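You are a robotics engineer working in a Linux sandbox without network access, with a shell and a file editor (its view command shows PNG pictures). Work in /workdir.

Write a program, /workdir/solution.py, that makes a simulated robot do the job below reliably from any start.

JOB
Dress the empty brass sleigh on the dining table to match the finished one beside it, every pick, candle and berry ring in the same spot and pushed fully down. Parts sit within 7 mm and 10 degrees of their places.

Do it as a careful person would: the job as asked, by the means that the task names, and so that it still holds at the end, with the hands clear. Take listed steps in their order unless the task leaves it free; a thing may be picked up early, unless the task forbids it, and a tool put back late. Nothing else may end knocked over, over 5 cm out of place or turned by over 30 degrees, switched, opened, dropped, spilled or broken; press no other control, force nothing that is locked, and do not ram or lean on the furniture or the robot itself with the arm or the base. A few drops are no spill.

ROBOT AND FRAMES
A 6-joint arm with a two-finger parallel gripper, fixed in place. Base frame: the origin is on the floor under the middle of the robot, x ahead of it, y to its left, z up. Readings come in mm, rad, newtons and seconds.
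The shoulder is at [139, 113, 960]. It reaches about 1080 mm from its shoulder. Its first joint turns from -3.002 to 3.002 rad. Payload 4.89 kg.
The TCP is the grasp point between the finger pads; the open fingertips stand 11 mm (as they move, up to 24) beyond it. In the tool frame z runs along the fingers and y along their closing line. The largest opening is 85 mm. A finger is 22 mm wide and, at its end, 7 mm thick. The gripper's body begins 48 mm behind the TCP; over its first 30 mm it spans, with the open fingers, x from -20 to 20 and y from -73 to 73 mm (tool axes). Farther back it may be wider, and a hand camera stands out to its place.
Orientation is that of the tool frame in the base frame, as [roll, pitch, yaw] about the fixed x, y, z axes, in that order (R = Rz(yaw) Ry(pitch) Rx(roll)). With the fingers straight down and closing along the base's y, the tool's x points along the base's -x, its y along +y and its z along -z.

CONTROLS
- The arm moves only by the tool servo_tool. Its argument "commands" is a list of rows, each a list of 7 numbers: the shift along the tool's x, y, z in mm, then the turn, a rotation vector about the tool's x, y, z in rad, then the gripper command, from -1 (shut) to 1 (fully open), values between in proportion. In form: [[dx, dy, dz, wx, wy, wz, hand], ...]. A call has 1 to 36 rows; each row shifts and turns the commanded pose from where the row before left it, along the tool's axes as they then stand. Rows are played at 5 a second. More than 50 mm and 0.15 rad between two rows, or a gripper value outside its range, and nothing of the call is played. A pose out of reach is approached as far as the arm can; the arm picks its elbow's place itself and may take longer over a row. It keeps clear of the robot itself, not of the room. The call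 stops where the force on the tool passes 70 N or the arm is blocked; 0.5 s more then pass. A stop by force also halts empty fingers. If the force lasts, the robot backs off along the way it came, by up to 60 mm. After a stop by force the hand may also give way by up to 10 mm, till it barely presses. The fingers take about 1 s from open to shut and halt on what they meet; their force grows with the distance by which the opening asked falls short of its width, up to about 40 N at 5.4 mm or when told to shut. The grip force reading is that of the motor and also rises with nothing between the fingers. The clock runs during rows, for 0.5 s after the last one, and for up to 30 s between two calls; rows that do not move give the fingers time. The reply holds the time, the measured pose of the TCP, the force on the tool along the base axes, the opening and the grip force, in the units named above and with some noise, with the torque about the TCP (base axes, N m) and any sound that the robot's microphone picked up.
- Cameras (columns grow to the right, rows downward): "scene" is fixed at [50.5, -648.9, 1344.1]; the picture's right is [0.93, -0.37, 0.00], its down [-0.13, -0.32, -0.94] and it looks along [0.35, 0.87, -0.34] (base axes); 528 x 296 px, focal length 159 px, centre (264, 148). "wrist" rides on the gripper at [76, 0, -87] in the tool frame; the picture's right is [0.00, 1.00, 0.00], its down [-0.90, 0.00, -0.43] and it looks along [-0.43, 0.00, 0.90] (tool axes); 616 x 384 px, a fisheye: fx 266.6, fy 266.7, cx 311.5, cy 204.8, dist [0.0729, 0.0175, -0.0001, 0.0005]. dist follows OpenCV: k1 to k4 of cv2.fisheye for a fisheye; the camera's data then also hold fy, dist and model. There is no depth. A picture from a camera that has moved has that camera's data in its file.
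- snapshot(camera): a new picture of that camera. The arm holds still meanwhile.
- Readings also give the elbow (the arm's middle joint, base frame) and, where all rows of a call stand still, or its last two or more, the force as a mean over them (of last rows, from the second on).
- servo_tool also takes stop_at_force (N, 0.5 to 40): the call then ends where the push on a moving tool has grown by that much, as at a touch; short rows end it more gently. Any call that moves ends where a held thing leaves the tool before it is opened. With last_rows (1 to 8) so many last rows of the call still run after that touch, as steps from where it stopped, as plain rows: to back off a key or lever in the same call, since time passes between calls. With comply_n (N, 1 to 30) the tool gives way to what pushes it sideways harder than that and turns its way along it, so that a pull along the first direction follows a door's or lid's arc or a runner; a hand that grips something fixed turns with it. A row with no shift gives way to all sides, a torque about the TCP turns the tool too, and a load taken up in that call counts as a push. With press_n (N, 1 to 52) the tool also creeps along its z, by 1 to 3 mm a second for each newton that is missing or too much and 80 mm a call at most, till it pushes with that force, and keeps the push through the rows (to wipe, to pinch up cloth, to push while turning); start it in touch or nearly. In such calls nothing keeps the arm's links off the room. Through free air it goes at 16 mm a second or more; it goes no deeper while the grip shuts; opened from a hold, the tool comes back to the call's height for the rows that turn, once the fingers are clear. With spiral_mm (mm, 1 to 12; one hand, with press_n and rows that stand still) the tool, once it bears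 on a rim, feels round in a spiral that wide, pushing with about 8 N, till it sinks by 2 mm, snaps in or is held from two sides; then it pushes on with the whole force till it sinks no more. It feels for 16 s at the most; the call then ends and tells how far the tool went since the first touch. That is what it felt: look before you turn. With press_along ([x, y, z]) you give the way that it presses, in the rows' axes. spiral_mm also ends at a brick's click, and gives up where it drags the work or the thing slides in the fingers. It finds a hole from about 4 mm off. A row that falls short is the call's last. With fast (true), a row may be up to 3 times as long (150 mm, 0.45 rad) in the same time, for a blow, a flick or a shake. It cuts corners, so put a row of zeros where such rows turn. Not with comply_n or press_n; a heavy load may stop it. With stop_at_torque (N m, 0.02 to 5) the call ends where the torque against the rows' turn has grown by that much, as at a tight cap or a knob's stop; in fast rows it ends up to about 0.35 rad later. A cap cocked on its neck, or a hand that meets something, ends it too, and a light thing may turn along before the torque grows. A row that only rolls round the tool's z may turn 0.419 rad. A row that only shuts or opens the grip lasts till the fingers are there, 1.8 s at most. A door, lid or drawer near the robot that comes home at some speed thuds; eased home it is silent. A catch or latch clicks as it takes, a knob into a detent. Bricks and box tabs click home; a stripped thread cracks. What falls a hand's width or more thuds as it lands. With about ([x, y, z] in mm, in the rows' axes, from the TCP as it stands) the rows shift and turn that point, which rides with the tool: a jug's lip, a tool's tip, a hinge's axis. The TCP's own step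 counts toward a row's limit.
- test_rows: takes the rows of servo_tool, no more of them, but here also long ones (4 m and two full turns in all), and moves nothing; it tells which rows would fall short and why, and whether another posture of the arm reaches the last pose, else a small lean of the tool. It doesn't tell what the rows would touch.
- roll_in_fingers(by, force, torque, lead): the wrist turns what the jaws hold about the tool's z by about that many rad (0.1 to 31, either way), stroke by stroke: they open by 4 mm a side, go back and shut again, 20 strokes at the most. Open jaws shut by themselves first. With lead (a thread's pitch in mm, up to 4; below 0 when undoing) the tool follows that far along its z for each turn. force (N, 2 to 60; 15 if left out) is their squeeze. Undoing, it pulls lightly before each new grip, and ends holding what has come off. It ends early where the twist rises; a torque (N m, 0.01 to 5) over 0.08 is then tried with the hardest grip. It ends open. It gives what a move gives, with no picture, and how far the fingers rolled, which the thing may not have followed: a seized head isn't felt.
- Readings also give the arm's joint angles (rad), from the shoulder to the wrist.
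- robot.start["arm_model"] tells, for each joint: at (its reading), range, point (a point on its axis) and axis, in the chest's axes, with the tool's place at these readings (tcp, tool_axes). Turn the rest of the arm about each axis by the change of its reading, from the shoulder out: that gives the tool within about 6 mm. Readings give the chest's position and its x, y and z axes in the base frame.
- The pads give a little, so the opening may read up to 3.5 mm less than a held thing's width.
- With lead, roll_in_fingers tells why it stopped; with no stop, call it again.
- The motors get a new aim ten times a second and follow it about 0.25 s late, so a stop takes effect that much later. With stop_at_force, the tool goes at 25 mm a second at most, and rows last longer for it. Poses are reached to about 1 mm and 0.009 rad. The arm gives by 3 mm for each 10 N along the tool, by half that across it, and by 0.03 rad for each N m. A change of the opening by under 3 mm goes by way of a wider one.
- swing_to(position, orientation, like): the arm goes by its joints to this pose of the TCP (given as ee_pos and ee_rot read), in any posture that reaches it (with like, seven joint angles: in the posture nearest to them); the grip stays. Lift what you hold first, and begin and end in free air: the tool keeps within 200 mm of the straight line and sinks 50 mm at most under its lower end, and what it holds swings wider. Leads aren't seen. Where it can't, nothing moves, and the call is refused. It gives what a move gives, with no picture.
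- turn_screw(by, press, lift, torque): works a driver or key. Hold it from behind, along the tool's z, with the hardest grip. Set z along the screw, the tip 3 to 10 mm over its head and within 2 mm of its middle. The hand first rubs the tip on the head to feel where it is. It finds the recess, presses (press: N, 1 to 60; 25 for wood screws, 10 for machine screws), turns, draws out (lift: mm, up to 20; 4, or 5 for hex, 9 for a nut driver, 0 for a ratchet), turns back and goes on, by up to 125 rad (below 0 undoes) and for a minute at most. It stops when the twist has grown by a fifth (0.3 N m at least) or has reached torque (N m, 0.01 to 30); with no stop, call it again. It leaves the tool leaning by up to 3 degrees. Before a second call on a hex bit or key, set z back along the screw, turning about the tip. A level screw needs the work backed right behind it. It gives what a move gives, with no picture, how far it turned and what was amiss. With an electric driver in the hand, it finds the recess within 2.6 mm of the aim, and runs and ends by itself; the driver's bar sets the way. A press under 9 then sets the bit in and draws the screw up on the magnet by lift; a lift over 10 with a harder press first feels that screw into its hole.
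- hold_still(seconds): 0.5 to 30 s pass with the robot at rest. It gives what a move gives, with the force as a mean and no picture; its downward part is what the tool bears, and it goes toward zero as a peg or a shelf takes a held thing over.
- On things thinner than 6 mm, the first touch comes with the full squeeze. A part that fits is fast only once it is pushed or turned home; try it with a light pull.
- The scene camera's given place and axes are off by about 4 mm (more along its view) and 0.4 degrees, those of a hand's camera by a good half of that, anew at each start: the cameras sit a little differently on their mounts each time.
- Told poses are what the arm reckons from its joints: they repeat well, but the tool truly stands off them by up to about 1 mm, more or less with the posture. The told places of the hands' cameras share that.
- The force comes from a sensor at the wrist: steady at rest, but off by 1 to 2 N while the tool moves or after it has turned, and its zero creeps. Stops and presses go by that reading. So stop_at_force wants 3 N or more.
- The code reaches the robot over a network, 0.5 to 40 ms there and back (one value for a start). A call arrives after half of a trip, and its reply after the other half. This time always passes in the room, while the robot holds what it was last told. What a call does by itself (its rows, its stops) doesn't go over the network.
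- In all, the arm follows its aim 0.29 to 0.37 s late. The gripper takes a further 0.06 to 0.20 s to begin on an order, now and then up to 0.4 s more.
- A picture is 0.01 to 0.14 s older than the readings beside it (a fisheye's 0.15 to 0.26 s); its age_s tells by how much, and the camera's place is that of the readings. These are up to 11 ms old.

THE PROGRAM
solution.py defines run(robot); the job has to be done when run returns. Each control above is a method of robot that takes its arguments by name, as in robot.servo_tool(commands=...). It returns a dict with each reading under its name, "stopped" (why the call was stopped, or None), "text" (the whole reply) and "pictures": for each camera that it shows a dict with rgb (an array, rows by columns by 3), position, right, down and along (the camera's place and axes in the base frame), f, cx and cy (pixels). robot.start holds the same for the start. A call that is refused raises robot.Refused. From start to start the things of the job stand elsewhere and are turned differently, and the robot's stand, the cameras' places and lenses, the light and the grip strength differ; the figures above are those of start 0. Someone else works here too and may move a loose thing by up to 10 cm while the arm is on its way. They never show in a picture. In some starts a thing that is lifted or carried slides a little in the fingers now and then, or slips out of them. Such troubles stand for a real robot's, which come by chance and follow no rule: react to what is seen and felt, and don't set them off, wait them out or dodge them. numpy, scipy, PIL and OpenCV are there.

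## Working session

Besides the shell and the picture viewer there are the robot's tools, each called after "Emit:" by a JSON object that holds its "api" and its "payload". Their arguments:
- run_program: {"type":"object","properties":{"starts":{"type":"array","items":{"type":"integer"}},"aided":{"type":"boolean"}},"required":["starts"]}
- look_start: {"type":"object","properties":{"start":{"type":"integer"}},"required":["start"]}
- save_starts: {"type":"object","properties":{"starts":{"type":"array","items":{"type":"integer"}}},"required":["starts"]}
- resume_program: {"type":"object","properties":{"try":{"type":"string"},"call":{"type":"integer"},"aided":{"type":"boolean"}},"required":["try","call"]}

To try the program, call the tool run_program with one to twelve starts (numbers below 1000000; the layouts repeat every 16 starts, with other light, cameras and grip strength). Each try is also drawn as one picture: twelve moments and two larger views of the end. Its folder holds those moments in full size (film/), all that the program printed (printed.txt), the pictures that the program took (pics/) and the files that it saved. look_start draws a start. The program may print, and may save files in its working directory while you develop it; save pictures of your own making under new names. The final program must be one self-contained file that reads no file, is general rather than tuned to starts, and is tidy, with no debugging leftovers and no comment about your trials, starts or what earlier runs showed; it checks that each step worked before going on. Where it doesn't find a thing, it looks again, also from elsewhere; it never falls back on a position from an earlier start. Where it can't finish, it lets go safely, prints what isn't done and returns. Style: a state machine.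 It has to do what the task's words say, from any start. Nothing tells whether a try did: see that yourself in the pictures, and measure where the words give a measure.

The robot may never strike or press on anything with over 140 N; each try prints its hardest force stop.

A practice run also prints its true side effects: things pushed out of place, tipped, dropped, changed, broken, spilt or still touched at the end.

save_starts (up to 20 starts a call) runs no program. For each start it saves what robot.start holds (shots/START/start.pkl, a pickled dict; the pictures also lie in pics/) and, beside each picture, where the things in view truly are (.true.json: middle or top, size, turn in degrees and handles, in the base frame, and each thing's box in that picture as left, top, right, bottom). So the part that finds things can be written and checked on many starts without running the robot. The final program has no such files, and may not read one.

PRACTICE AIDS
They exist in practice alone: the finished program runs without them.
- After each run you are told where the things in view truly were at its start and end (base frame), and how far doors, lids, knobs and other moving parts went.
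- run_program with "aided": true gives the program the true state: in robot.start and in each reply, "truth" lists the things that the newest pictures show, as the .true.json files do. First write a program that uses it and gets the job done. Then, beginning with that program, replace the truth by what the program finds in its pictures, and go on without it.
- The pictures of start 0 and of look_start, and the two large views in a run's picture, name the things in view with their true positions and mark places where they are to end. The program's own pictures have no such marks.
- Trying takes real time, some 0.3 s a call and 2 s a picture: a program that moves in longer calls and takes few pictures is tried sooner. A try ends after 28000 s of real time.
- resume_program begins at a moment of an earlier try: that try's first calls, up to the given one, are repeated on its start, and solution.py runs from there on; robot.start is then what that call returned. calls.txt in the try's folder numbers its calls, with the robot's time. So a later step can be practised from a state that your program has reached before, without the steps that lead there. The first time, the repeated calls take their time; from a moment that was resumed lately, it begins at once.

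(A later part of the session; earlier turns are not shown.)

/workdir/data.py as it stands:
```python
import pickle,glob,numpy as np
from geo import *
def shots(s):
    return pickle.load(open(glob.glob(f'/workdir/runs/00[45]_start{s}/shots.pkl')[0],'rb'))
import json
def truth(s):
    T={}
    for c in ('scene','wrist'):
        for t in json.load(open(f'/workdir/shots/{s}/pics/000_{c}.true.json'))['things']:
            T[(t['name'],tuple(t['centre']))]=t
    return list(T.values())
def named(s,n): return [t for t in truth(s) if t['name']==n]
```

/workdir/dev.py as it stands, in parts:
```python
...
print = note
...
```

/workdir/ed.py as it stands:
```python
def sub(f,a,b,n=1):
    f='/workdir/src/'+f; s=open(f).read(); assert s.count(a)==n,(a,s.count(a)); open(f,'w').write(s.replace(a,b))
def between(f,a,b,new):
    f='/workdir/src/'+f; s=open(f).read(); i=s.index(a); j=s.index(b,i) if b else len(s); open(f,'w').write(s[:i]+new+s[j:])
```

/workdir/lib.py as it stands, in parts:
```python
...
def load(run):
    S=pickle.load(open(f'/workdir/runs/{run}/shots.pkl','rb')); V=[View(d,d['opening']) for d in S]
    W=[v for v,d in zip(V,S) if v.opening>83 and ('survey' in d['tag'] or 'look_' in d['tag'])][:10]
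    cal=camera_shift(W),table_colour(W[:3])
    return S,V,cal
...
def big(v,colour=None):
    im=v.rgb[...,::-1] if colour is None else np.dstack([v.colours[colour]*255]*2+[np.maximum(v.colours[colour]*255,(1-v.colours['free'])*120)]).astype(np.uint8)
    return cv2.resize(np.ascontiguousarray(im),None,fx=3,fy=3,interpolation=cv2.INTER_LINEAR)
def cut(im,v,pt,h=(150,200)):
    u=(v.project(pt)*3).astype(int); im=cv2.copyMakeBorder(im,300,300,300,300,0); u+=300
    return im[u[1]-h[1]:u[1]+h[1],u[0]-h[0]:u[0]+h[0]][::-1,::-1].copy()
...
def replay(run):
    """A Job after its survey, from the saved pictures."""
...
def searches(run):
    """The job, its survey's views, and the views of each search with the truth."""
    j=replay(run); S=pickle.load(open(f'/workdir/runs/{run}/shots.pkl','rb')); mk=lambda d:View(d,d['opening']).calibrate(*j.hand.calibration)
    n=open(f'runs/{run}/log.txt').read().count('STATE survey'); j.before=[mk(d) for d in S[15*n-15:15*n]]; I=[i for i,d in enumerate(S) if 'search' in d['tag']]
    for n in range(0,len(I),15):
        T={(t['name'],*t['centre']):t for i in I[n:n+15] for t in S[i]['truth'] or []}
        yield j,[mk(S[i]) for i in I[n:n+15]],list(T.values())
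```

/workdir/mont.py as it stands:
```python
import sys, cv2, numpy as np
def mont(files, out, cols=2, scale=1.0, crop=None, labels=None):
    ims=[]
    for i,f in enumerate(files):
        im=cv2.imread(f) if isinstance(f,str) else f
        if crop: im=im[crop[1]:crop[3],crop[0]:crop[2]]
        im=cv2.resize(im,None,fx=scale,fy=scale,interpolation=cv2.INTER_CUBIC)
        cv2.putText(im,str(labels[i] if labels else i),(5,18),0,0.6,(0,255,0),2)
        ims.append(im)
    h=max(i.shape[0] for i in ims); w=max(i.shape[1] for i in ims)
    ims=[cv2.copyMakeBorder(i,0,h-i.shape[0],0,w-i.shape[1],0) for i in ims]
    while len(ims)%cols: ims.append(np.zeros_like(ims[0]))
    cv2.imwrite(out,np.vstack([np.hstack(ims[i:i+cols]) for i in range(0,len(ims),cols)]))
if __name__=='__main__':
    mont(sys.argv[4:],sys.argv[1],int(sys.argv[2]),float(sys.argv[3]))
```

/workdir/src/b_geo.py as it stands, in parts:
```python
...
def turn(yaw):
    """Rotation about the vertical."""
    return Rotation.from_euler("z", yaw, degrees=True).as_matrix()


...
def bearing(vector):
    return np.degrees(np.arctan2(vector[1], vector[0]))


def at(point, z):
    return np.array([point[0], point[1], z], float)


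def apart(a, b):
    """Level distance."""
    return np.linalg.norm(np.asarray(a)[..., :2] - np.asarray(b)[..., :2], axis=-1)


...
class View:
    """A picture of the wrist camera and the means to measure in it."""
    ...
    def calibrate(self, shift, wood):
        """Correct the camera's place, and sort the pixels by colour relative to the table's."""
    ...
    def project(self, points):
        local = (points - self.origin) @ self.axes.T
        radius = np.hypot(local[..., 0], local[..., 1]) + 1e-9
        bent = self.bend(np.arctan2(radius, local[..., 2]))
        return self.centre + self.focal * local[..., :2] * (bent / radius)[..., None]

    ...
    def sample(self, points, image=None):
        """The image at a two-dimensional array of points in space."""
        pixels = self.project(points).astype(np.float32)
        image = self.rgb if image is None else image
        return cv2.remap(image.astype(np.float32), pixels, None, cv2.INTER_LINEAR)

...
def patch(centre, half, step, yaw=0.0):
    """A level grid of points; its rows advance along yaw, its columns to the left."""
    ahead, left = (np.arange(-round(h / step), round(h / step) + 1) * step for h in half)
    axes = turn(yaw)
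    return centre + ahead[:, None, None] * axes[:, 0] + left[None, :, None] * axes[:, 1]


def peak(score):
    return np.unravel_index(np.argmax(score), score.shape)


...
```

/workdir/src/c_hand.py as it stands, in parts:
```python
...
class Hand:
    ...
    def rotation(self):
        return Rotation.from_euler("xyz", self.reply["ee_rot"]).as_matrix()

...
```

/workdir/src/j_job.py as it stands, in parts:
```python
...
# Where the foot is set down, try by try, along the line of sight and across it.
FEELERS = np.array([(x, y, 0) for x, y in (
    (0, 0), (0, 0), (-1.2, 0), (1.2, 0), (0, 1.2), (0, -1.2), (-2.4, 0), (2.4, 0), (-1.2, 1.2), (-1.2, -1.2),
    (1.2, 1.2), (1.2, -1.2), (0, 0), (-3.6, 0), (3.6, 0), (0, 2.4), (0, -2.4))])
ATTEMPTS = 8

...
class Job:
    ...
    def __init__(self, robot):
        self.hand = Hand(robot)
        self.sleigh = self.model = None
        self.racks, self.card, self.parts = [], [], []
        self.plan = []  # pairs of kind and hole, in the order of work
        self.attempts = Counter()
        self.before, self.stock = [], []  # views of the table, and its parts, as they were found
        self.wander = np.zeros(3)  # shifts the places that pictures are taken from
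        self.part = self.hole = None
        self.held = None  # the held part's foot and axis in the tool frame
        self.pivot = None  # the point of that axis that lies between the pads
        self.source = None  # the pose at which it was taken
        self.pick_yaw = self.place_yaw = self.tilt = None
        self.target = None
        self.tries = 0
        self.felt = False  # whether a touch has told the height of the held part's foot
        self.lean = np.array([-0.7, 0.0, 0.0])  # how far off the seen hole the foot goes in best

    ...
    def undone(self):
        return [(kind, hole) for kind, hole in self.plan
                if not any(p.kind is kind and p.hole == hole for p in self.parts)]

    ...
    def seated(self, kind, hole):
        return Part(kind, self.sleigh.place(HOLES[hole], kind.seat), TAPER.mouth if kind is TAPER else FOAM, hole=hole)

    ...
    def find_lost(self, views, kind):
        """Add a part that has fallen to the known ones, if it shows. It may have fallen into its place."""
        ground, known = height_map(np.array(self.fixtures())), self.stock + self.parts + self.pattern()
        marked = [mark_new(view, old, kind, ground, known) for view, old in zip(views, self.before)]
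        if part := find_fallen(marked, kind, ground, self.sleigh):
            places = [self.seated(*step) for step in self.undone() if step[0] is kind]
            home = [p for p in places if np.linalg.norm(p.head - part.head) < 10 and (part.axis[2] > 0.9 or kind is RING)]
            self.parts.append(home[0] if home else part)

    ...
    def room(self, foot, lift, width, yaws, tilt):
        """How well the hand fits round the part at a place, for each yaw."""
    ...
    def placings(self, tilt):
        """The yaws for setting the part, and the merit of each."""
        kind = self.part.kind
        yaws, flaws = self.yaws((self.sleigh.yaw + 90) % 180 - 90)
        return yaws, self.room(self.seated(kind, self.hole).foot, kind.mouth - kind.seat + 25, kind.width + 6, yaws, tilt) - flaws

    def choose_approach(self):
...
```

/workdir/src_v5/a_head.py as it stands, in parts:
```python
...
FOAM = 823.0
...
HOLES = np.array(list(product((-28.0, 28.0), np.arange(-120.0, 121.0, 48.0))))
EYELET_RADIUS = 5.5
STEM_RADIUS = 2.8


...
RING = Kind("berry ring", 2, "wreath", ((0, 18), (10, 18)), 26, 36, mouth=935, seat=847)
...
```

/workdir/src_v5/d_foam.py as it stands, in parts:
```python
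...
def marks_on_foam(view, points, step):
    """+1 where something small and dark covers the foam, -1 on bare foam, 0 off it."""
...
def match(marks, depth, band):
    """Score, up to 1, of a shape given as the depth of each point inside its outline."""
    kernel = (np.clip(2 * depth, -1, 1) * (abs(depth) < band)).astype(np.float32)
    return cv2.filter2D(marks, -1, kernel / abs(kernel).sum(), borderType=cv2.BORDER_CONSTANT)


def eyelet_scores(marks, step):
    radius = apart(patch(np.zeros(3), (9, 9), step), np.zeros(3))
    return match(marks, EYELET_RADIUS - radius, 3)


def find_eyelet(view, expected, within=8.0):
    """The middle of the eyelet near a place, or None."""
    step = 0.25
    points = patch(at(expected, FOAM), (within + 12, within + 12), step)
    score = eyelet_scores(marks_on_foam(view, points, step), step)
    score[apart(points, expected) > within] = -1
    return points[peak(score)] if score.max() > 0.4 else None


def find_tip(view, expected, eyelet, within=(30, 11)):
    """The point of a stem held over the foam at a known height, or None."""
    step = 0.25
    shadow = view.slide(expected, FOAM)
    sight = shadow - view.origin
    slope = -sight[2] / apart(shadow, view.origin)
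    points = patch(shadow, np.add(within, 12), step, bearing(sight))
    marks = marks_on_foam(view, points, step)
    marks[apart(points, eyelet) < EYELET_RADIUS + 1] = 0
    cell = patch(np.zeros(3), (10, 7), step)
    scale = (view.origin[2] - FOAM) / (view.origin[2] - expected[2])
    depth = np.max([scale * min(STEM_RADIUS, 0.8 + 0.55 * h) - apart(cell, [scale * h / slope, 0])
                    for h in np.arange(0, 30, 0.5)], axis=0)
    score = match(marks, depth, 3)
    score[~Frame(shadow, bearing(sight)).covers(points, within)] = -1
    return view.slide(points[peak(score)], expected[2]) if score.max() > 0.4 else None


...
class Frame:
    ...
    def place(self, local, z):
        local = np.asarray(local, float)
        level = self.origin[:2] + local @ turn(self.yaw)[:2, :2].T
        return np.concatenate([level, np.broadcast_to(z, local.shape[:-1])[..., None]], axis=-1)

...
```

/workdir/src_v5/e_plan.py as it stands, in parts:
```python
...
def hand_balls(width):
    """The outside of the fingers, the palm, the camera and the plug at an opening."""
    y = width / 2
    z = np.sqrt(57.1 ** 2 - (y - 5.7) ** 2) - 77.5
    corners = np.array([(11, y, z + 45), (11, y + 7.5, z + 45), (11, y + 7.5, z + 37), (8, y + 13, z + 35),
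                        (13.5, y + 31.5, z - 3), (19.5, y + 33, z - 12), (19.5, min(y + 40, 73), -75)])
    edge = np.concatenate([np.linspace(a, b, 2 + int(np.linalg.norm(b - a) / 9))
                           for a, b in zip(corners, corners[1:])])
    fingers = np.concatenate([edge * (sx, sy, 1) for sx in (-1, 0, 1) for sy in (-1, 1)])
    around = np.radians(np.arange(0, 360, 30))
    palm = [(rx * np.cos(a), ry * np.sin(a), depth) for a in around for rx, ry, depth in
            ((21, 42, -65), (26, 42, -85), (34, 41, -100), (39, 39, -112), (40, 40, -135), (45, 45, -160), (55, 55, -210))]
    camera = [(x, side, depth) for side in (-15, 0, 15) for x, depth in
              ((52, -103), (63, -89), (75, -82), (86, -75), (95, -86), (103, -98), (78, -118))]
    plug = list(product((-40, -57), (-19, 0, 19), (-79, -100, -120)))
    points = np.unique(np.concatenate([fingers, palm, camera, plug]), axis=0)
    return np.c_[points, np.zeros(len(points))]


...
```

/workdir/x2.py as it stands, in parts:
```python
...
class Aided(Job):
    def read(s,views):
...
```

View /workdir/runs/023_start101/film.png

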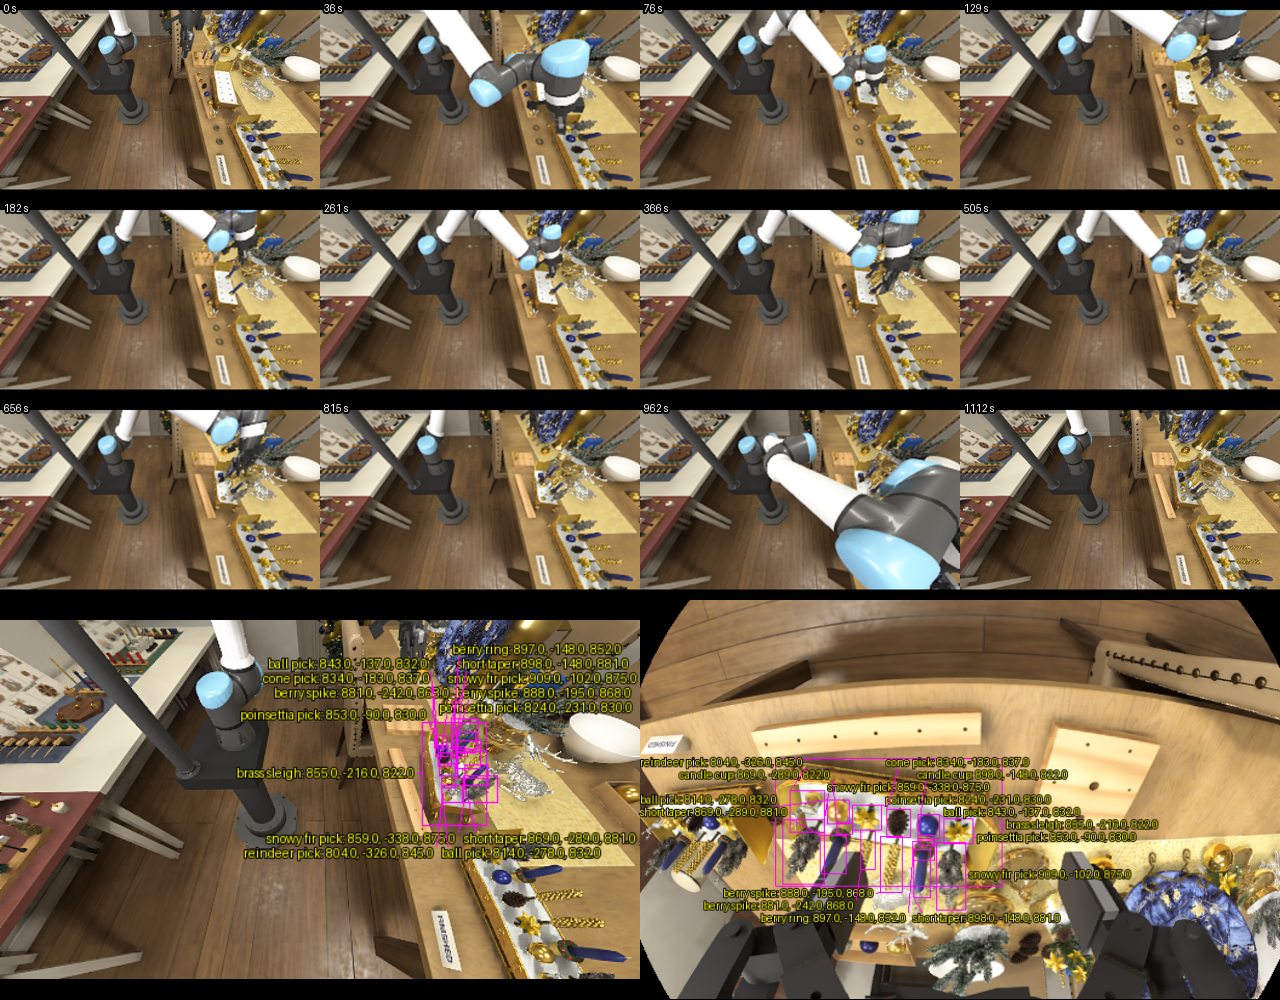

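```bash
cd /workdir && awk '/STATE carry gold ball/{f=1} /STATE lay_down/{exit} f' runs/023_start101/log.txt | grep "find_tip\|stopped in\|STATE probe" | sed -e 's/stopped in row.*//' -e 's/ T \[[^]]*\]//' -e 's/\[-\?3\.1[0-9]*, [^]]*\]//' -e 's/find_tip see_foot//' | cut -c1-130; python3 - <<'E'
from lib import *
j=replay('023_start101'); S=pickle.load(open('runs/023_start101/shots.pkl','rb'))
import re
L=open('runs/023_start101/log.txt').read().split('\n'); i0=[i for i,l in enumerate(L) if l.startswith('STATE carry gold ball')][0]
ims=[]
for i in range(i0,len(L)):
    m=re.match(r'find_tip see_foot exp (\[.*?\]) hole (\[.*?\]) seen (\[.*?\]|None)',L[i])
    if m:
        n=int(L[i-1].split()[1]); v=View(S[n],S[n]['opening']).calibrate(*j.hand.calibration); hole=np.array(eval(m[2])); im=big(v)
        for p,c in ((hole,(0,0,255)),(eval(m[3]),(0,255,0))):
            if p is not None: cv2.circle(im,tuple(int(x) for x in v.project(np.array(p))*3+1),2,c,-1)
        ims.append(cv2.resize(cut(im,v,hole,(80,100)),None,fx=2,fy=2))
        if len(ims)==8: break
mont(ims,'v/a.png',4,1.0)
E
```

```text
 exp [817.63, -278.61, 832.13] hole [816.38, -277.67, 823.0] seen [817.06, -276.16, 832.13]
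  # 343 set_down<insert t 543.7 [817.3, -280.4, 878.4]  F [0.5, -0.1, 0.3] w 35.5 22.3 
 exp [816.67, -277.67, 832.05] hole [816.09, -277.91, 823.0] seen [816.52, -277.24, 832.05]
  # 348 set_down<insert t 549.4 [816.8, -281.4, 878.5]  F [0.3, 0.5, 0.1] w 35.5 23.1 
 exp [816.49, -278.36, 833.15] hole [816.33, -278.54, 823.0] seen [816.42, -278.14, 833.15]
  # 353 set_down<insert t 555.0 [817.0, -280.5, 878.4]  F [0.3, 0.0, 0.5] w 35.5 23.1 
 exp [816.32, -278.15, 833.06] hole [816.56, -278.68, 823.0] seen [816.18, -277.72, 833.06]
  # 358 set_down<insert t 560.6 [817.9, -283.3, 879.3]  F [-0.8, 0.5, 0.2] w 35.5 22.8 
 exp [817.19, -279.49, 832.33] hole [816.55, -277.83, 823.0] seen [817.48, -280.36, 832.33]
 exp [817.68, -277.47, 832.55] hole [816.79, -278.7, 823.0] seen [817.75, -277.69, 832.55]
  # 365 set_down<insert t 567.8 [818.5, -280.8, 878.4]  F [0.5, 0.3, 0.8] w 35.5 22.2 
 exp [817.45, -278.89, 832.75] hole [816.55, -278.08, 823.0] seen [817.03, -277.6, 832.75]
  # 370 set_down<insert t 573.5 [817.0, -281.1, 878.1]  F [-0.3, 0.4, 0.1] w 35.5 22.7 
 exp [816.92, -278.0, 832.06] hole [816.32, -278.2, 823.0] seen [816.85, -277.79, 832.06]
  # 375 set_down<insert t 579.1 [816.4, -280.1, 878.4]  F [0.1, -0.1, 0.9] w 35.5 23.2 
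 exp [816.53, -278.9, 833.06] hole [816.33, -277.81, 823.0] seen [816.46, -278.69, 833.06]
  # 380 set_down<insert t 584.6 [818.4, -283.9, 879.6]  F [-0.1, 0.0, 0.2] w 35.5 22.9 
 exp [817.39, -278.5, 832.68] hole [816.55, -278.3, 823.0] seen [817.82, -279.79, 832.68]
  # 385 set_down<insert t 590.2 [818.2, -279.7, 878.4]  F [-0.5, 0.0, 0.1] w 35.5 22.9 
STATE probe gold ball 1 tries 9
  # 389 set_down<probe t 594.8 [814.8, -270.7, 878.2]  F [0.1, -0.1, 0.1] w 35.5 22.8 
 exp [816.61, -278.37, 832.67] hole [816.52, -277.82, 823.0] seen [816.11, -276.86, 832.67]
  # 394 set_down<insert t 600.9 [816.4, -281.5, 878.3]  F [0.0, 0.1, 1.0] w 35.5 22.7 
 exp [817.0, -278.44, 832.54] hole [816.24, -278.32, 823.0] seen [816.93, -278.23, 832.54]
  # 399 set_down<insert t 606.5 [819.3, -282.5, 878.7]  F [-0.1, -0.1, 0.7] w 35.5 23.1 
 exp [816.85, -277.83, 833.45] hole [816.5, -278.19, 823.0] seen [816.99, -278.26, 833.45]
  # 404 set_down<insert t 612.1 [817.1, -283.5, 879.5]  F [0.3, 0.5, 1.4] w 35.5 22.6 
 exp [817.0, -278.05, 832.74] hole [816.49, -278.32, 823.0] seen [817.28, -278.91, 832.74]
  # 409 set_down<insert t 617.9 [817.7, -281.5, 878.4]  F [0.4, -0.2, 0.5] w 35.5 22.4 
STATE probe gold ball 1 tries 13
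  # 413 set_down<probe t 622.3 [813.8, -273.0, 878.3]  F [0.2, 0.6, 0.8] w 35.5 23.0 
 exp [817.16, -278.42, 832.64] hole [814.99, -278.32, 823.0] seen [816.59, -276.7, 832.64]
  # 418 set_down<insert t 628.0 [815.0, -279.9, 878.2]  F [-0.1, -0.3, 1.0] w 35.5 22.3 
 exp [815.1, -278.79, 832.44] hole [816.65, -277.71, 823.0] seen [815.03, -278.58, 832.44]
  # 423 set_down<insert t 634.5 [819.7, -285.4, 880.3]  F [0.2, 0.2, 0.9] w 35.5 22.8 
 exp [816.5, -277.8, 832.85] hole [816.5, -278.17, 823.0] seen [817.15, -279.74, 832.85]
  # 428 set_down<insert t 640.1 [819.8, -280.6, 878.3]  F [0.3, -0.1, 0.5] w 35.5 22.7 
STATE probe gold ball 1 tries 16
  # 432 set_down<probe t 644.5 [816.9, -272.4, 878.2]  F [-0.3, 0.4, 0.4] w 35.5 22.9 
 exp [816.92, -278.57, 832.48] hole [816.22, -276.94, 823.0] seen [816.21, -276.41, 832.48]
  # 437 set_down<insert t 650.3 [815.2, -282.4, 878.0]  F [0.6, 0.2, 1.7] w 35.5 22.4 
```

View /workdir/v/a.png

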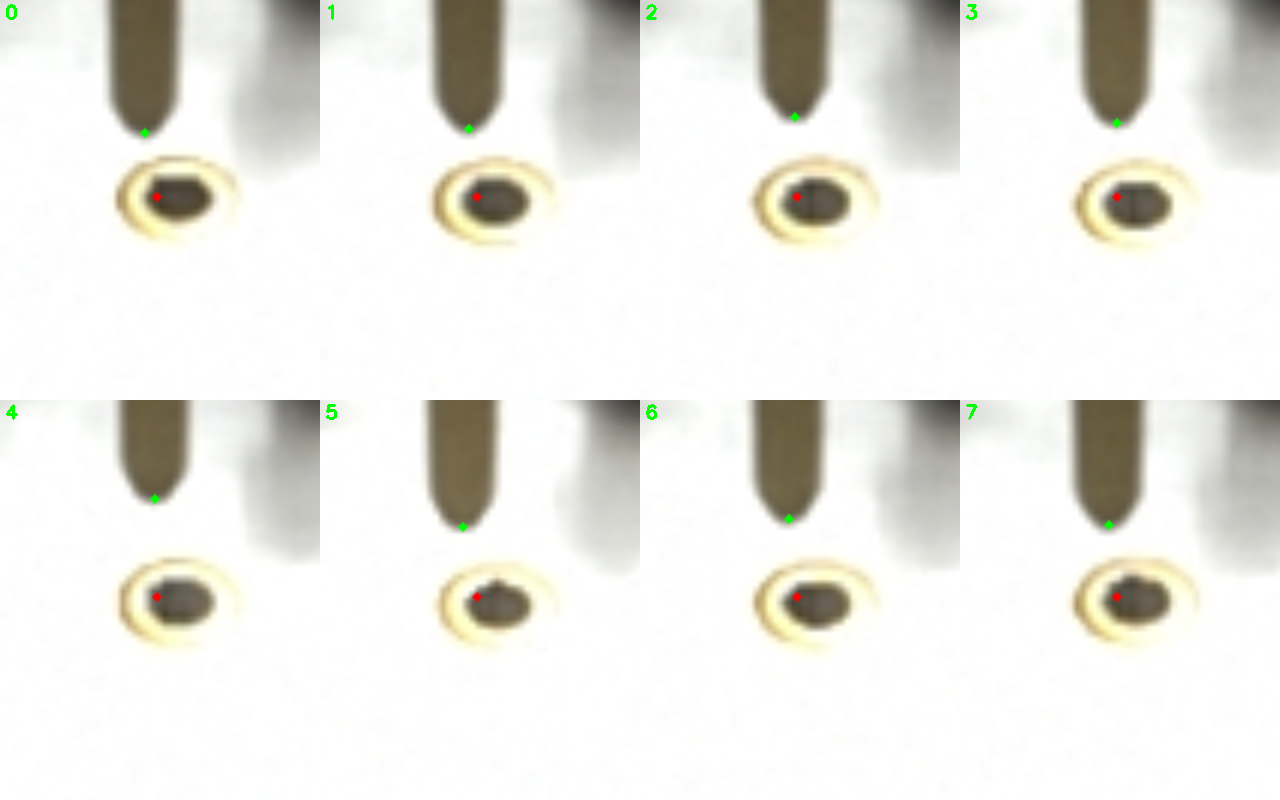

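```bash
cd /workdir && cat > t53.py <<'E'
from lib import *
import re,sys
out=[]
for run in sorted(glob.glob('runs/023*')+glob.glob('runs/021*')+glob.glob('runs/020*')+glob.glob('runs/022*')):
    run=run[5:]; j=replay(run); S=pickle.load(open(f'runs/{run}/shots.pkl','rb')); L=open(f'runs/{run}/log.txt').read().split('\n')
    for i in range(len(L)):
        m=re.match(r'find_tip see_foot exp (\[.*?\]) hole (\[.*?\]) seen (\[.*?\]|None)',L[i])
        if m and L[i-1].startswith('  pic'):
            n=int(L[i-1].split()[1]); v=View(S[n],S[n]['opening']); v.origin=v.tcp+v.rotation@(v.MOUNT+j.hand.calibration[0])
            res=next((l.split()[1] for l in L[i+1:i+14] if l.startswith('STATE') and l.split()[1]!='insert'),'')
            out.append(dict(run=run,v=v,hole=np.array(eval(m[2])),tip=eval(m[3]),exp=np.array(eval(m[1])),next=res,n=n))
    del S
print(len(out))
pickle.dump([{**o,'v':o['v'].__dict__} for o in out],open('eye.pkl','wb'))
E
python3 t53.py && cat > eye.py <<'E'
from lib import *
E=pickle.load(open('/workdir/eye.pkl','rb'))
for e in E:
    v=View.__new__(View); v.__dict__.update(e['v']); e['v']=v
def top(e,half=10,step=0.125):
    v=e['v']; return v.sample(patch(e['hole'],(half,half),step,bearing(e['hole']-v.origin)))[::-1,::-1,::-1].astype(np.uint8).copy()
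E
python3 - <<'E'
from eye import *
ims=[]
for e in E[::max(1,len(E)//48)][:48]:
    im=top(e); cv2.circle(im,(80,80),1,(0,0,255),-1); cv2.putText(im,e['run'][2:].replace('start','')+e['next'][:3],(30,155),0,.4,(255,0,0)); ims.append(im)
mont(ims,'v/a.png',8,1.0)
E
```

```text
343
```

View /workdir/v/a.png

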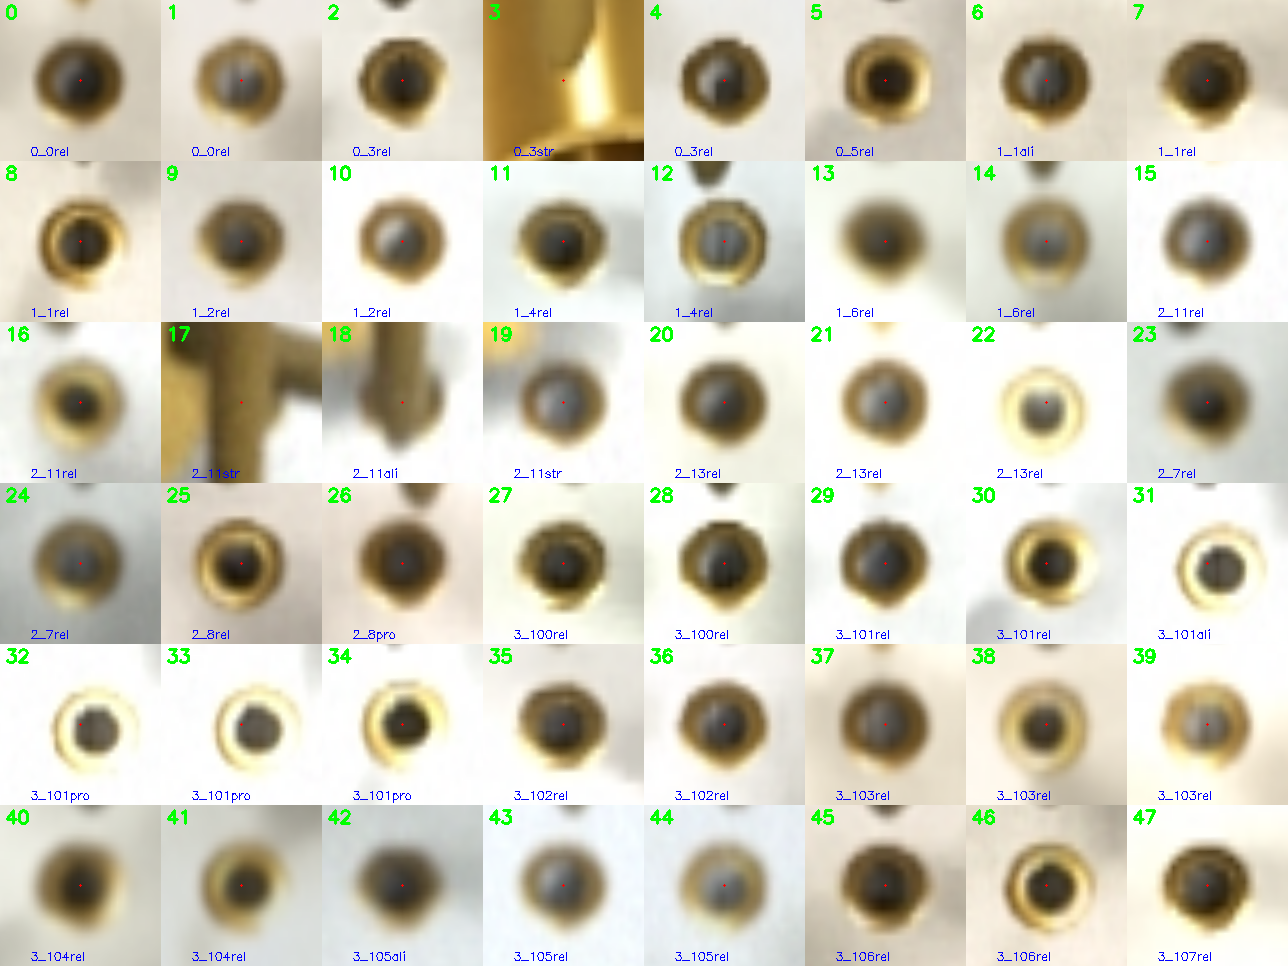

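```bash
cd /workdir && cat > t54.py <<'E'
from eye import *
def find2(view, expected, w, within=8.0):
    step = 0.25
    points = patch(at(expected, FOAM), (within + 12, within + 12), step)
    score = eyelet_scores(marks_on_foam(view, points, step), step)
    radius = apart(patch(np.zeros(3), (6, 6), step), np.zeros(3))
    red = view.sample(points)[..., 0]
    bore = match(1 - 2 * red / np.percentile(red, 90), 3 - radius, 1.5)
    score += w * bore
    score[apart(points, expected) > within] = -1
    return points[peak(score)], score.max()
R=[]
for e in E:
    a,sa=find2(e['v'],e['hole'],0); b,sb=find2(e['v'],e['hole'],1.0); R.append((apart(a,b),sa,sb,a,b,e))
d=np.array([r[0] for r in R]); print(np.percentile(d,[50,75,90,95,99]))
print(np.percentile([r[1] for r in R],[1,3,5,10,50]),np.percentile([r[2] for r in R],[1,3,5,10,50]))
R.sort(key=lambda r:-r[0]); ims=[]
seen=Counter()
for dd,sa,sb,a,b,e in R:
    seen[e['run'],tuple(np.round(b[:2]/20))]+=1
    if seen[e['run'],tuple(np.round(b[:2]/20))]>2: continue
    im=top(e); ax=turn(bearing(e['hole']-e['v'].origin))
    for p,c in ((a,(0,0,255)),(b,(0,200,0))):
        q=(p-e['hole'])@ax*8; cv2.circle(im,(int(80-q[1]),int(80-q[0])),2,c,-1)
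    cv2.putText(im,f'{sa:.2f} {sb:.2f}',(30,155),0,.4,(255,0,0)); ims.append(im)
mont(ims[:32],'v/a.png',8,1.0)
E
python3 t54.py
```

```text
[0.35 0.56 1.49 2.02 4.04]
[0.17 0.24 0.48 0.6  0.92] [0.31 0.4  0.66 0.92 1.09]
```

View /workdir/v/a.png

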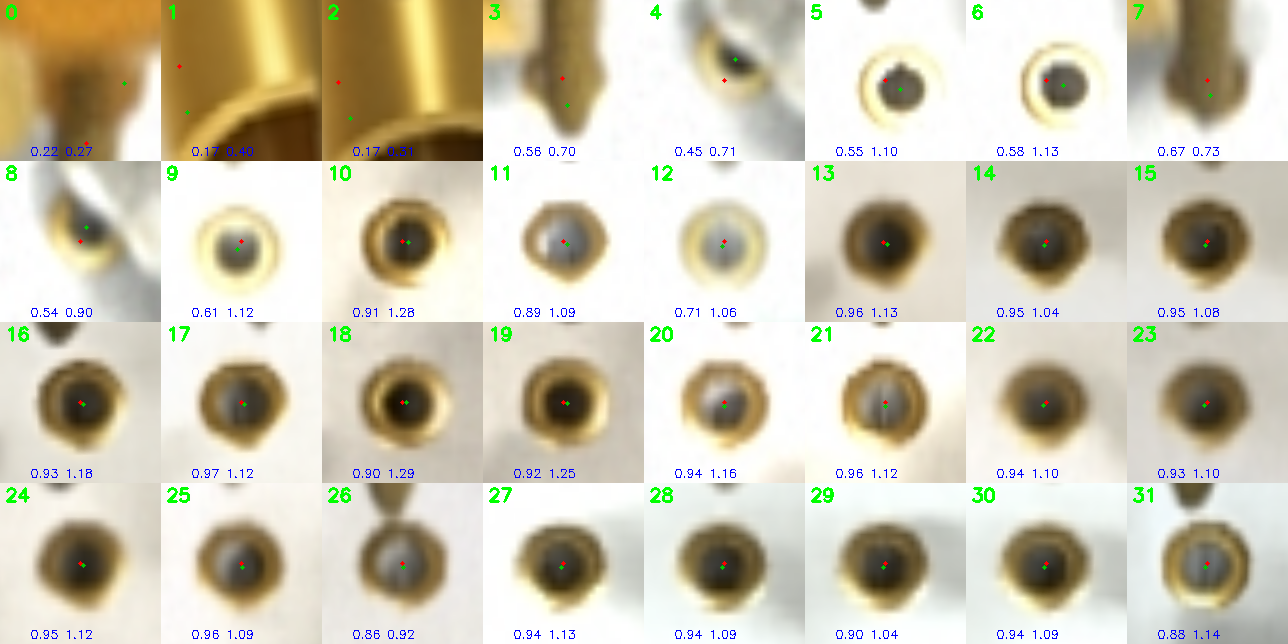

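```bash
cd /workdir && cat >> t54.py <<'E'
D=np.array([((b-a)@turn(bearing(e['hole']-e['v'].origin)))[:2] for dd,sa,sb,a,b,e in R if sa>.85]); print(D.mean(0),D.std(0))
E
python3 t54.py | tail -1; for r in 102 105 106 107; do echo == $r; grep "STATE insert\|stopped in\|STATE probe\|STATE release" runs/023_start$r/log.txt | grep -B2 -A4 "tries [1-9]" | grep -v "^--" | sed -e 's/stopped in row.*//' -e 's/ T \[[^]]*\]//' -e 's/\[-\?3\.1[0-9]*, [^]]*\]//' -e 's/  F .*//'| cut -c1-130 | head -30; done
```

```text
[-0.29 -0.05] [0.15 0.23]
== 102
STATE insert fir 6 tries 0 tilt 30 lean [-0.7, 0.0, 0.0] held [60.56, 1.3, 99.23]
  # 233 set_down<insert t 364.7 [848.4, -406.2, 937.8]
STATE insert fir 6 tries 1 tilt 30 lean [-0.7, 0.0, 0.0] held [60.9, 1.31, 98.91]
  # 238 set_down<insert t 372.0 [847.7, -405.3, 914.7]
STATE release fir 6 tries 1 tilt 30 lean [-0.7, 0.0, 0.0] held [60.9, 1.31, 98.91]
STATE insert fir 11 tries 0 tilt 30 lean [-0.7, 0.0, 0.0] held [59.08, 1.28, 99.6]
  # 260 set_down<insert t 407.3 [829.8, -165.9, 914.3]
STATE release fir 11 tries 0 tilt 30 lean [-0.7, 0.0, 0.0] held [59.08, 1.28, 99.6]
STATE insert reindeer 0 tries 0 tilt 30 lean [-0.7, 0.0, 0.0] held [36.88, 0.08, 61.61]
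== 105
STATE insert berry spike 9 tries 0 tilt 30 lean [-0.7, 0.0, 0.0] held [65.05, 1.84, 118.58]
  # 211 set_down<insert t 341.5 [821.1, -321.5, 957.2]
STATE insert berry spike 9 tries 1 tilt 30 lean [-0.7, 0.0, 0.0] held [65.59, 1.83, 118.6]
  # 216 set_down<insert t 349.0 [822.6, -320.3, 933.3]
STATE release berry spike 9 tries 1 tilt 30 lean [-0.7, 0.0, 0.0] held [65.59, 1.83, 118.6]
STATE insert fir 6 tries 0 tilt 30 lean [-0.7, 0.0, 0.0] held [58.05, 1.38, 100.54]
  # 238 set_down<insert t 386.8 [833.9, -462.2, 914.1]
STATE release fir 6 tries 0 tilt 30 lean [-0.7, 0.0, 0.0] held [58.05, 1.38, 100.54]
STATE insert fir 11 tries 0 tilt 30 lean [-0.7, 0.0, 0.0] held [56.77, 0.72, 101.29]
STATE insert blue ball 4 tries 0 tilt 30 lean [-0.7, 0.0, 0.0] held [30.36, 1.31, 47.7]
  # 328 set_down<insert t 517.5 [766.9, -274.0, 877.7]
STATE insert blue ball 4 tries 1 tilt 30 lean [-0.7, 0.0, 0.0] held [31.1, 1.09, 46.71]
  # 333 set_down<insert t 524.3 [768.1, -272.4, 853.8]
STATE release blue ball 4 tries 1 tilt 30 lean [-0.7, 0.0, 0.0] held [31.1, 1.09, 46.71]
STATE insert gold ball 1 tries 0 tilt 30 lean [-0.7, 0.0, 0.0] held [28.12, -0.18, 48.89]
  # 355 set_down<insert t 559.6 [775.9, -417.8, 853.5]
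STATE release gold ball 1 tries 0 tilt 30 lean [-0.7, 0.0, 0.0] held [28.12, -0.18, 48.89]
STATE insert poinsettia 2 tries 0 tilt 30 lean [-0.7, 0.0, 0.0] held [34.4, 0.25, 58.9]
STATE insert poinsettia 5 tries 0 tilt 30 lean [-0.7, 0.0, 0.0] held [33.52, -0.22, 59.28]
  # 399 set_down<insert t 632.8 [761.1, -227.2, 886.8]
STATE probe poinsettia 5 tries 1
  # 403 set_down<probe t 637.0 [753.4, -230.2, 890.2]
STATE insert poinsettia 5 tries 1 tilt 30 lean [-0.7, 0.0, 0.0] held [33.53, -0.22, 59.74]
  # 408 set_down<insert t 642.7 [761.5, -226.8, 887.8]
STATE probe poinsettia 5 tries 2
  # 412 set_down<probe t 647.0 [752.8, -232.4, 890.3]
STATE insert poinsettia 5 tries 2 tilt 30 lean [-0.7, 0.0, 0.0] held [33.57, 0.01, 59.83]
  # 417 set_down<insert t 654.0 [760.0, -226.9, 866.4]
STATE release poinsettia 5 tries 2 tilt 30 lean [-1.54, 0.0, 0.0] held [33.57, 0.01, 59.83]
== 106
STATE insert candle cup 7 tries 0 tilt 30 lean [-0.7, 0.0, 0.0] held [26.97, 0.07, 46.67]
  # 51 set_down<insert t 72.7 [871.1, -411.8, 875.1]
STATE insert candle cup 7 tries 1 tilt 30 lean [-0.7, 0.0, 0.0] held [27.51, 0.09, 45.78]
  # 56 set_down<insert t 79.5 [872.8, -411.6, 851.2]
STATE release candle cup 7 tries 1 tilt 30 lean [-0.7, 0.0, 0.0] held [27.51, 0.09, 45.78]
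STATE insert candle cup 10 tries 0 tilt 30 lean [-0.7, 0.0, 0.0] held [27.26, -0.16, 46.38]
  # 78 set_down<insert t 111.2 [891.5, -268.8, 851.4]
STATE release candle cup 10 tries 0 tilt 30 lean [-0.7, 0.0, 0.0] held [27.26, -0.16, 46.38]
STATE insert taper 7 tries 0 tilt 30 lean [-0.7, 0.0, 0.0] held [43.59, -1.1, 72.87]
== 107
STATE insert poinsettia 2 tries 0 tilt 30 lean [-0.7, 0.0, 0.0] held [34.6, -0.33, 58.78]
  # 416 set_down<insert t 722.1 [810.2, -254.3, 888.1]
STATE probe poinsettia 2 tries 1
  # 420 set_down<probe t 726.4 [805.0, -261.1, 890.5]
STATE insert poinsettia 2 tries 1 tilt 30 lean [-0.7, 0.0, 0.0] held [34.51, -0.55, 59.53]
  # 425 set_down<insert t 733.4 [810.1, -254.6, 866.5]
STATE release poinsettia 2 tries 1 tilt 30 lean [-0.7, 0.0, 0.0] held [34.51, -0.55, 59.53]
STATE insert poinsettia 5 tries 0 tilt 30 lean [-0.7, 0.0, 0.0] held [34.04, 0.2, 58.76]
  # 447 set_down<insert t 768.2 [822.7, -112.2, 887.7]
STATE probe poinsettia 5 tries 1
  # 451 set_down<probe t 772.5 [814.8, -115.7, 890.3]
STATE insert poinsettia 5 tries 1 tilt 30 lean [-0.7, 0.0, 0.0] held [33.99, 0.21, 59.59]
  # 456 set_down<insert t 778.4 [822.9, -111.9, 889.2]
STATE probe poinsettia 5 tries 2
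  # 460 set_down<probe t 782.7 [814.4, -115.9, 890.3]
STATE insert poinsettia 5 tries 2 tilt 30 lean [-0.7, 0.0, 0.0] held [33.99, 0.21, 59.59]
  # 465 set_down<insert t 789.8 [821.5, -112.4, 866.3]
STATE release poinsettia 5 tries 2 tilt 30 lean [-1.54, 0.0, 0.0] held [33.99, 0.21, 59.59]
```

```bash
cd /workdir && python3 - <<'E'
from ed import *
between('d_foam.py','def find_eyelet(','def find_tip(','''def find_eyelet(view, expected, within=8.0):
    """The middle of the eyelet near a place, or None. Where glare hides its ring, its dark bore tells."""
    step = 0.25
    points = patch(at(expected, FOAM), (within + 12, within + 12), step)
    red, radius = view.sample(points)[..., 0], apart(patch(np.zeros(3), (6, 6), step), np.zeros(3))
    score = eyelet_scores(marks_on_foam(view, points, step), step)
    score += match(1 - 2 * red / (np.percentile(red, 90) + 1), BORE_RADIUS - radius, 1.5)
    score[apart(points, expected) > within] = -1
    return points[peak(score)] if score.max() > 0.55 else None


''')
sub('a_head.py','EYELET_RADIUS = 5.5\n','EYELET_RADIUS = 5.5\nBORE_RADIUS = 3.0\n')
between('j_job.py','FEELERS = np','ATTEMPTS','''FEELERS = np.array([(0, 0, 0), (0, 0, 0), (-1.2, 0, 0), (1.2, 0, 0), (0, 1.2, 0), (0, -1.2, 0)]
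                   + [0.62 * np.sqrt(n) * turn(137.5 * n)[:, 0] * (1.2, 1, 0) for n in range(4, 32)])
''')
sub('j_job.py','self.lean = np.array([-0.7, 0.0, 0.0])','self.lean = np.array([-0.5, 0.0, 0.0])')
E
cat > t55.py <<'E'
from lib import *
import sys
for run in sorted(glob.glob('runs/023*')+glob.glob('runs/022*')+glob.glob('runs/021*')):
    run=run[5:]; j=replay(run); S=pickle.load(open(f'runs/{run}/shots.pkl','rb')); n=open(f'runs/{run}/log.txt').read().count('STATE survey')
    d=S[15*n-11]; v=View(d,d['opening']).calibrate(*j.hand.calibration)
    P=[find_eyelet(v,h,6) for h in j.sleigh.place(HOLES,FOAM)]
    print(run,n,sum(p is not None for p in P),np.round([apart(p,h) for p,h in zip(P,j.sleigh.place(HOLES,FOAM)) if p is not None],1).max())
E
python3 t55.py
```

```text
021_start1 1 12 0.6
021_start2 1 12 1.0
021_start4 1 12 1.3
021_start6 1 12 0.6
022_start11 1 12 1.6
022_start13 1 12 2.1
022_start7 1 12 0.6
022_start8 1 12 1.0
023_start100 1 12 0.9
023_start101 1 12 1.8
023_start102 1 12 0.9
023_start103 1 12 1.2
023_start104 1 12 1.3
023_start105 1 12 1.5
023_start106 1 12 0.8
023_start107 1 12 1.8
```

```bash
cd /workdir && grep -n "BORE_RADIUS" src/*.py | cut -c1-120 && sed -n 1,10p src/j_job.py && grep -n "self.lean" src/j_job.py && ./mk.sh dev.py x3.py && awk 'length>120{print FILENAME": "FNR}' src/*.py
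```

```text
src/a_head.py:31:BORE_RADIUS = 3.0
src/d_foam.py:29:    score += match(1 - 2 * red / (np.percentile(red, 90) + 1), BORE_RADIUS - radius, 1.5)
# ---------------------------------------------------------------- the job

# Where the foot is set down, try by try, along the line of sight and across it.
FEELERS = np.array([(0, 0, 0), (0, 0, 0), (-1.2, 0, 0), (1.2, 0, 0), (0, 1.2, 0), (0, -1.2, 0)]
                   + [0.62 * np.sqrt(n) * turn(137.5 * n)[:, 0] * (1.2, 1, 0) for n in range(4, 32)])
ATTEMPTS = 8

# Where pictures are taken from: x and y from a thing's middle, height, yaw and tilt.
WIDE_LOOKS = [(640, y, 1080, 0, 15) for y in (-50, -300, -550)]
OVERHEAD_LOOKS = [(-50, y, 1010, 0, 15) for y in (-150, 0, 130, 250, 390)]
39:        self.lean = np.array([-0.5, 0.0, 0.0])  # how far off the seen hole the foot goes in best
480:        self.target = hole + axes @ (self.lean + FEELERS[self.tries] * (1 if kind.mouth == HOLE_MOUTH else 2))
514:                self.lean = np.clip(self.lean + 0.7 * FEELERS[self.tries], -2.3, 1.2)
src/e_plan.py: 41
src/j_job.py: 110
src/j_job.py: 194
```

```bash
cd /workdir && python3 - <<'E'
from ed import *
sub('e_plan.py','''    palm = [(rx * np.cos(a), ry * np.sin(a), depth) for a in around for rx, ry, depth in
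            ((21, 42, -65), (26, 42, -85), (34, 41, -100), (39, 39, -112), (40, 40, -135), (45, 45, -160), (55, 55, -210))]
''','''    palm = [(rx * np.cos(a), ry * np.sin(a), depth) for a in around for rx, ry, depth in
            ((21, 42, -65), (26, 42, -85), (34, 41, -100), (39, 39, -112), (40, 40, -135), (45, 45, -160),
             (55, 55, -210))]
''')
sub('j_job.py','''            places = [self.seated(*step) for step in self.undone() if step[0] is kind]
            home = [p for p in places if np.linalg.norm(p.head - part.head) < 10 and (part.axis[2] > 0.9 or kind is RING)]
''','''            upright = part.axis[2] > 0.9 or kind is RING
            places = [self.seated(*step) for step in self.undone() if step[0] is kind]
            home = [place for place in places if upright and np.linalg.norm(place.head - part.head) < 10]
''')
sub('j_job.py','''        return yaws, self.room(self.seated(kind, self.hole).foot, kind.mouth - kind.seat + 25, kind.width + 6, yaws, tilt) - flaws
''','''        room = self.room(self.seated(kind, self.hole).foot, kind.mouth - kind.seat + 25, kind.width + 6, yaws, tilt)
        return yaws, room - flaws
''')
E
./mk.sh dev.py x3.py && awk 'length>120{print FILENAME": "FNR}' src/*.py; echo built
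```

```text
built
```

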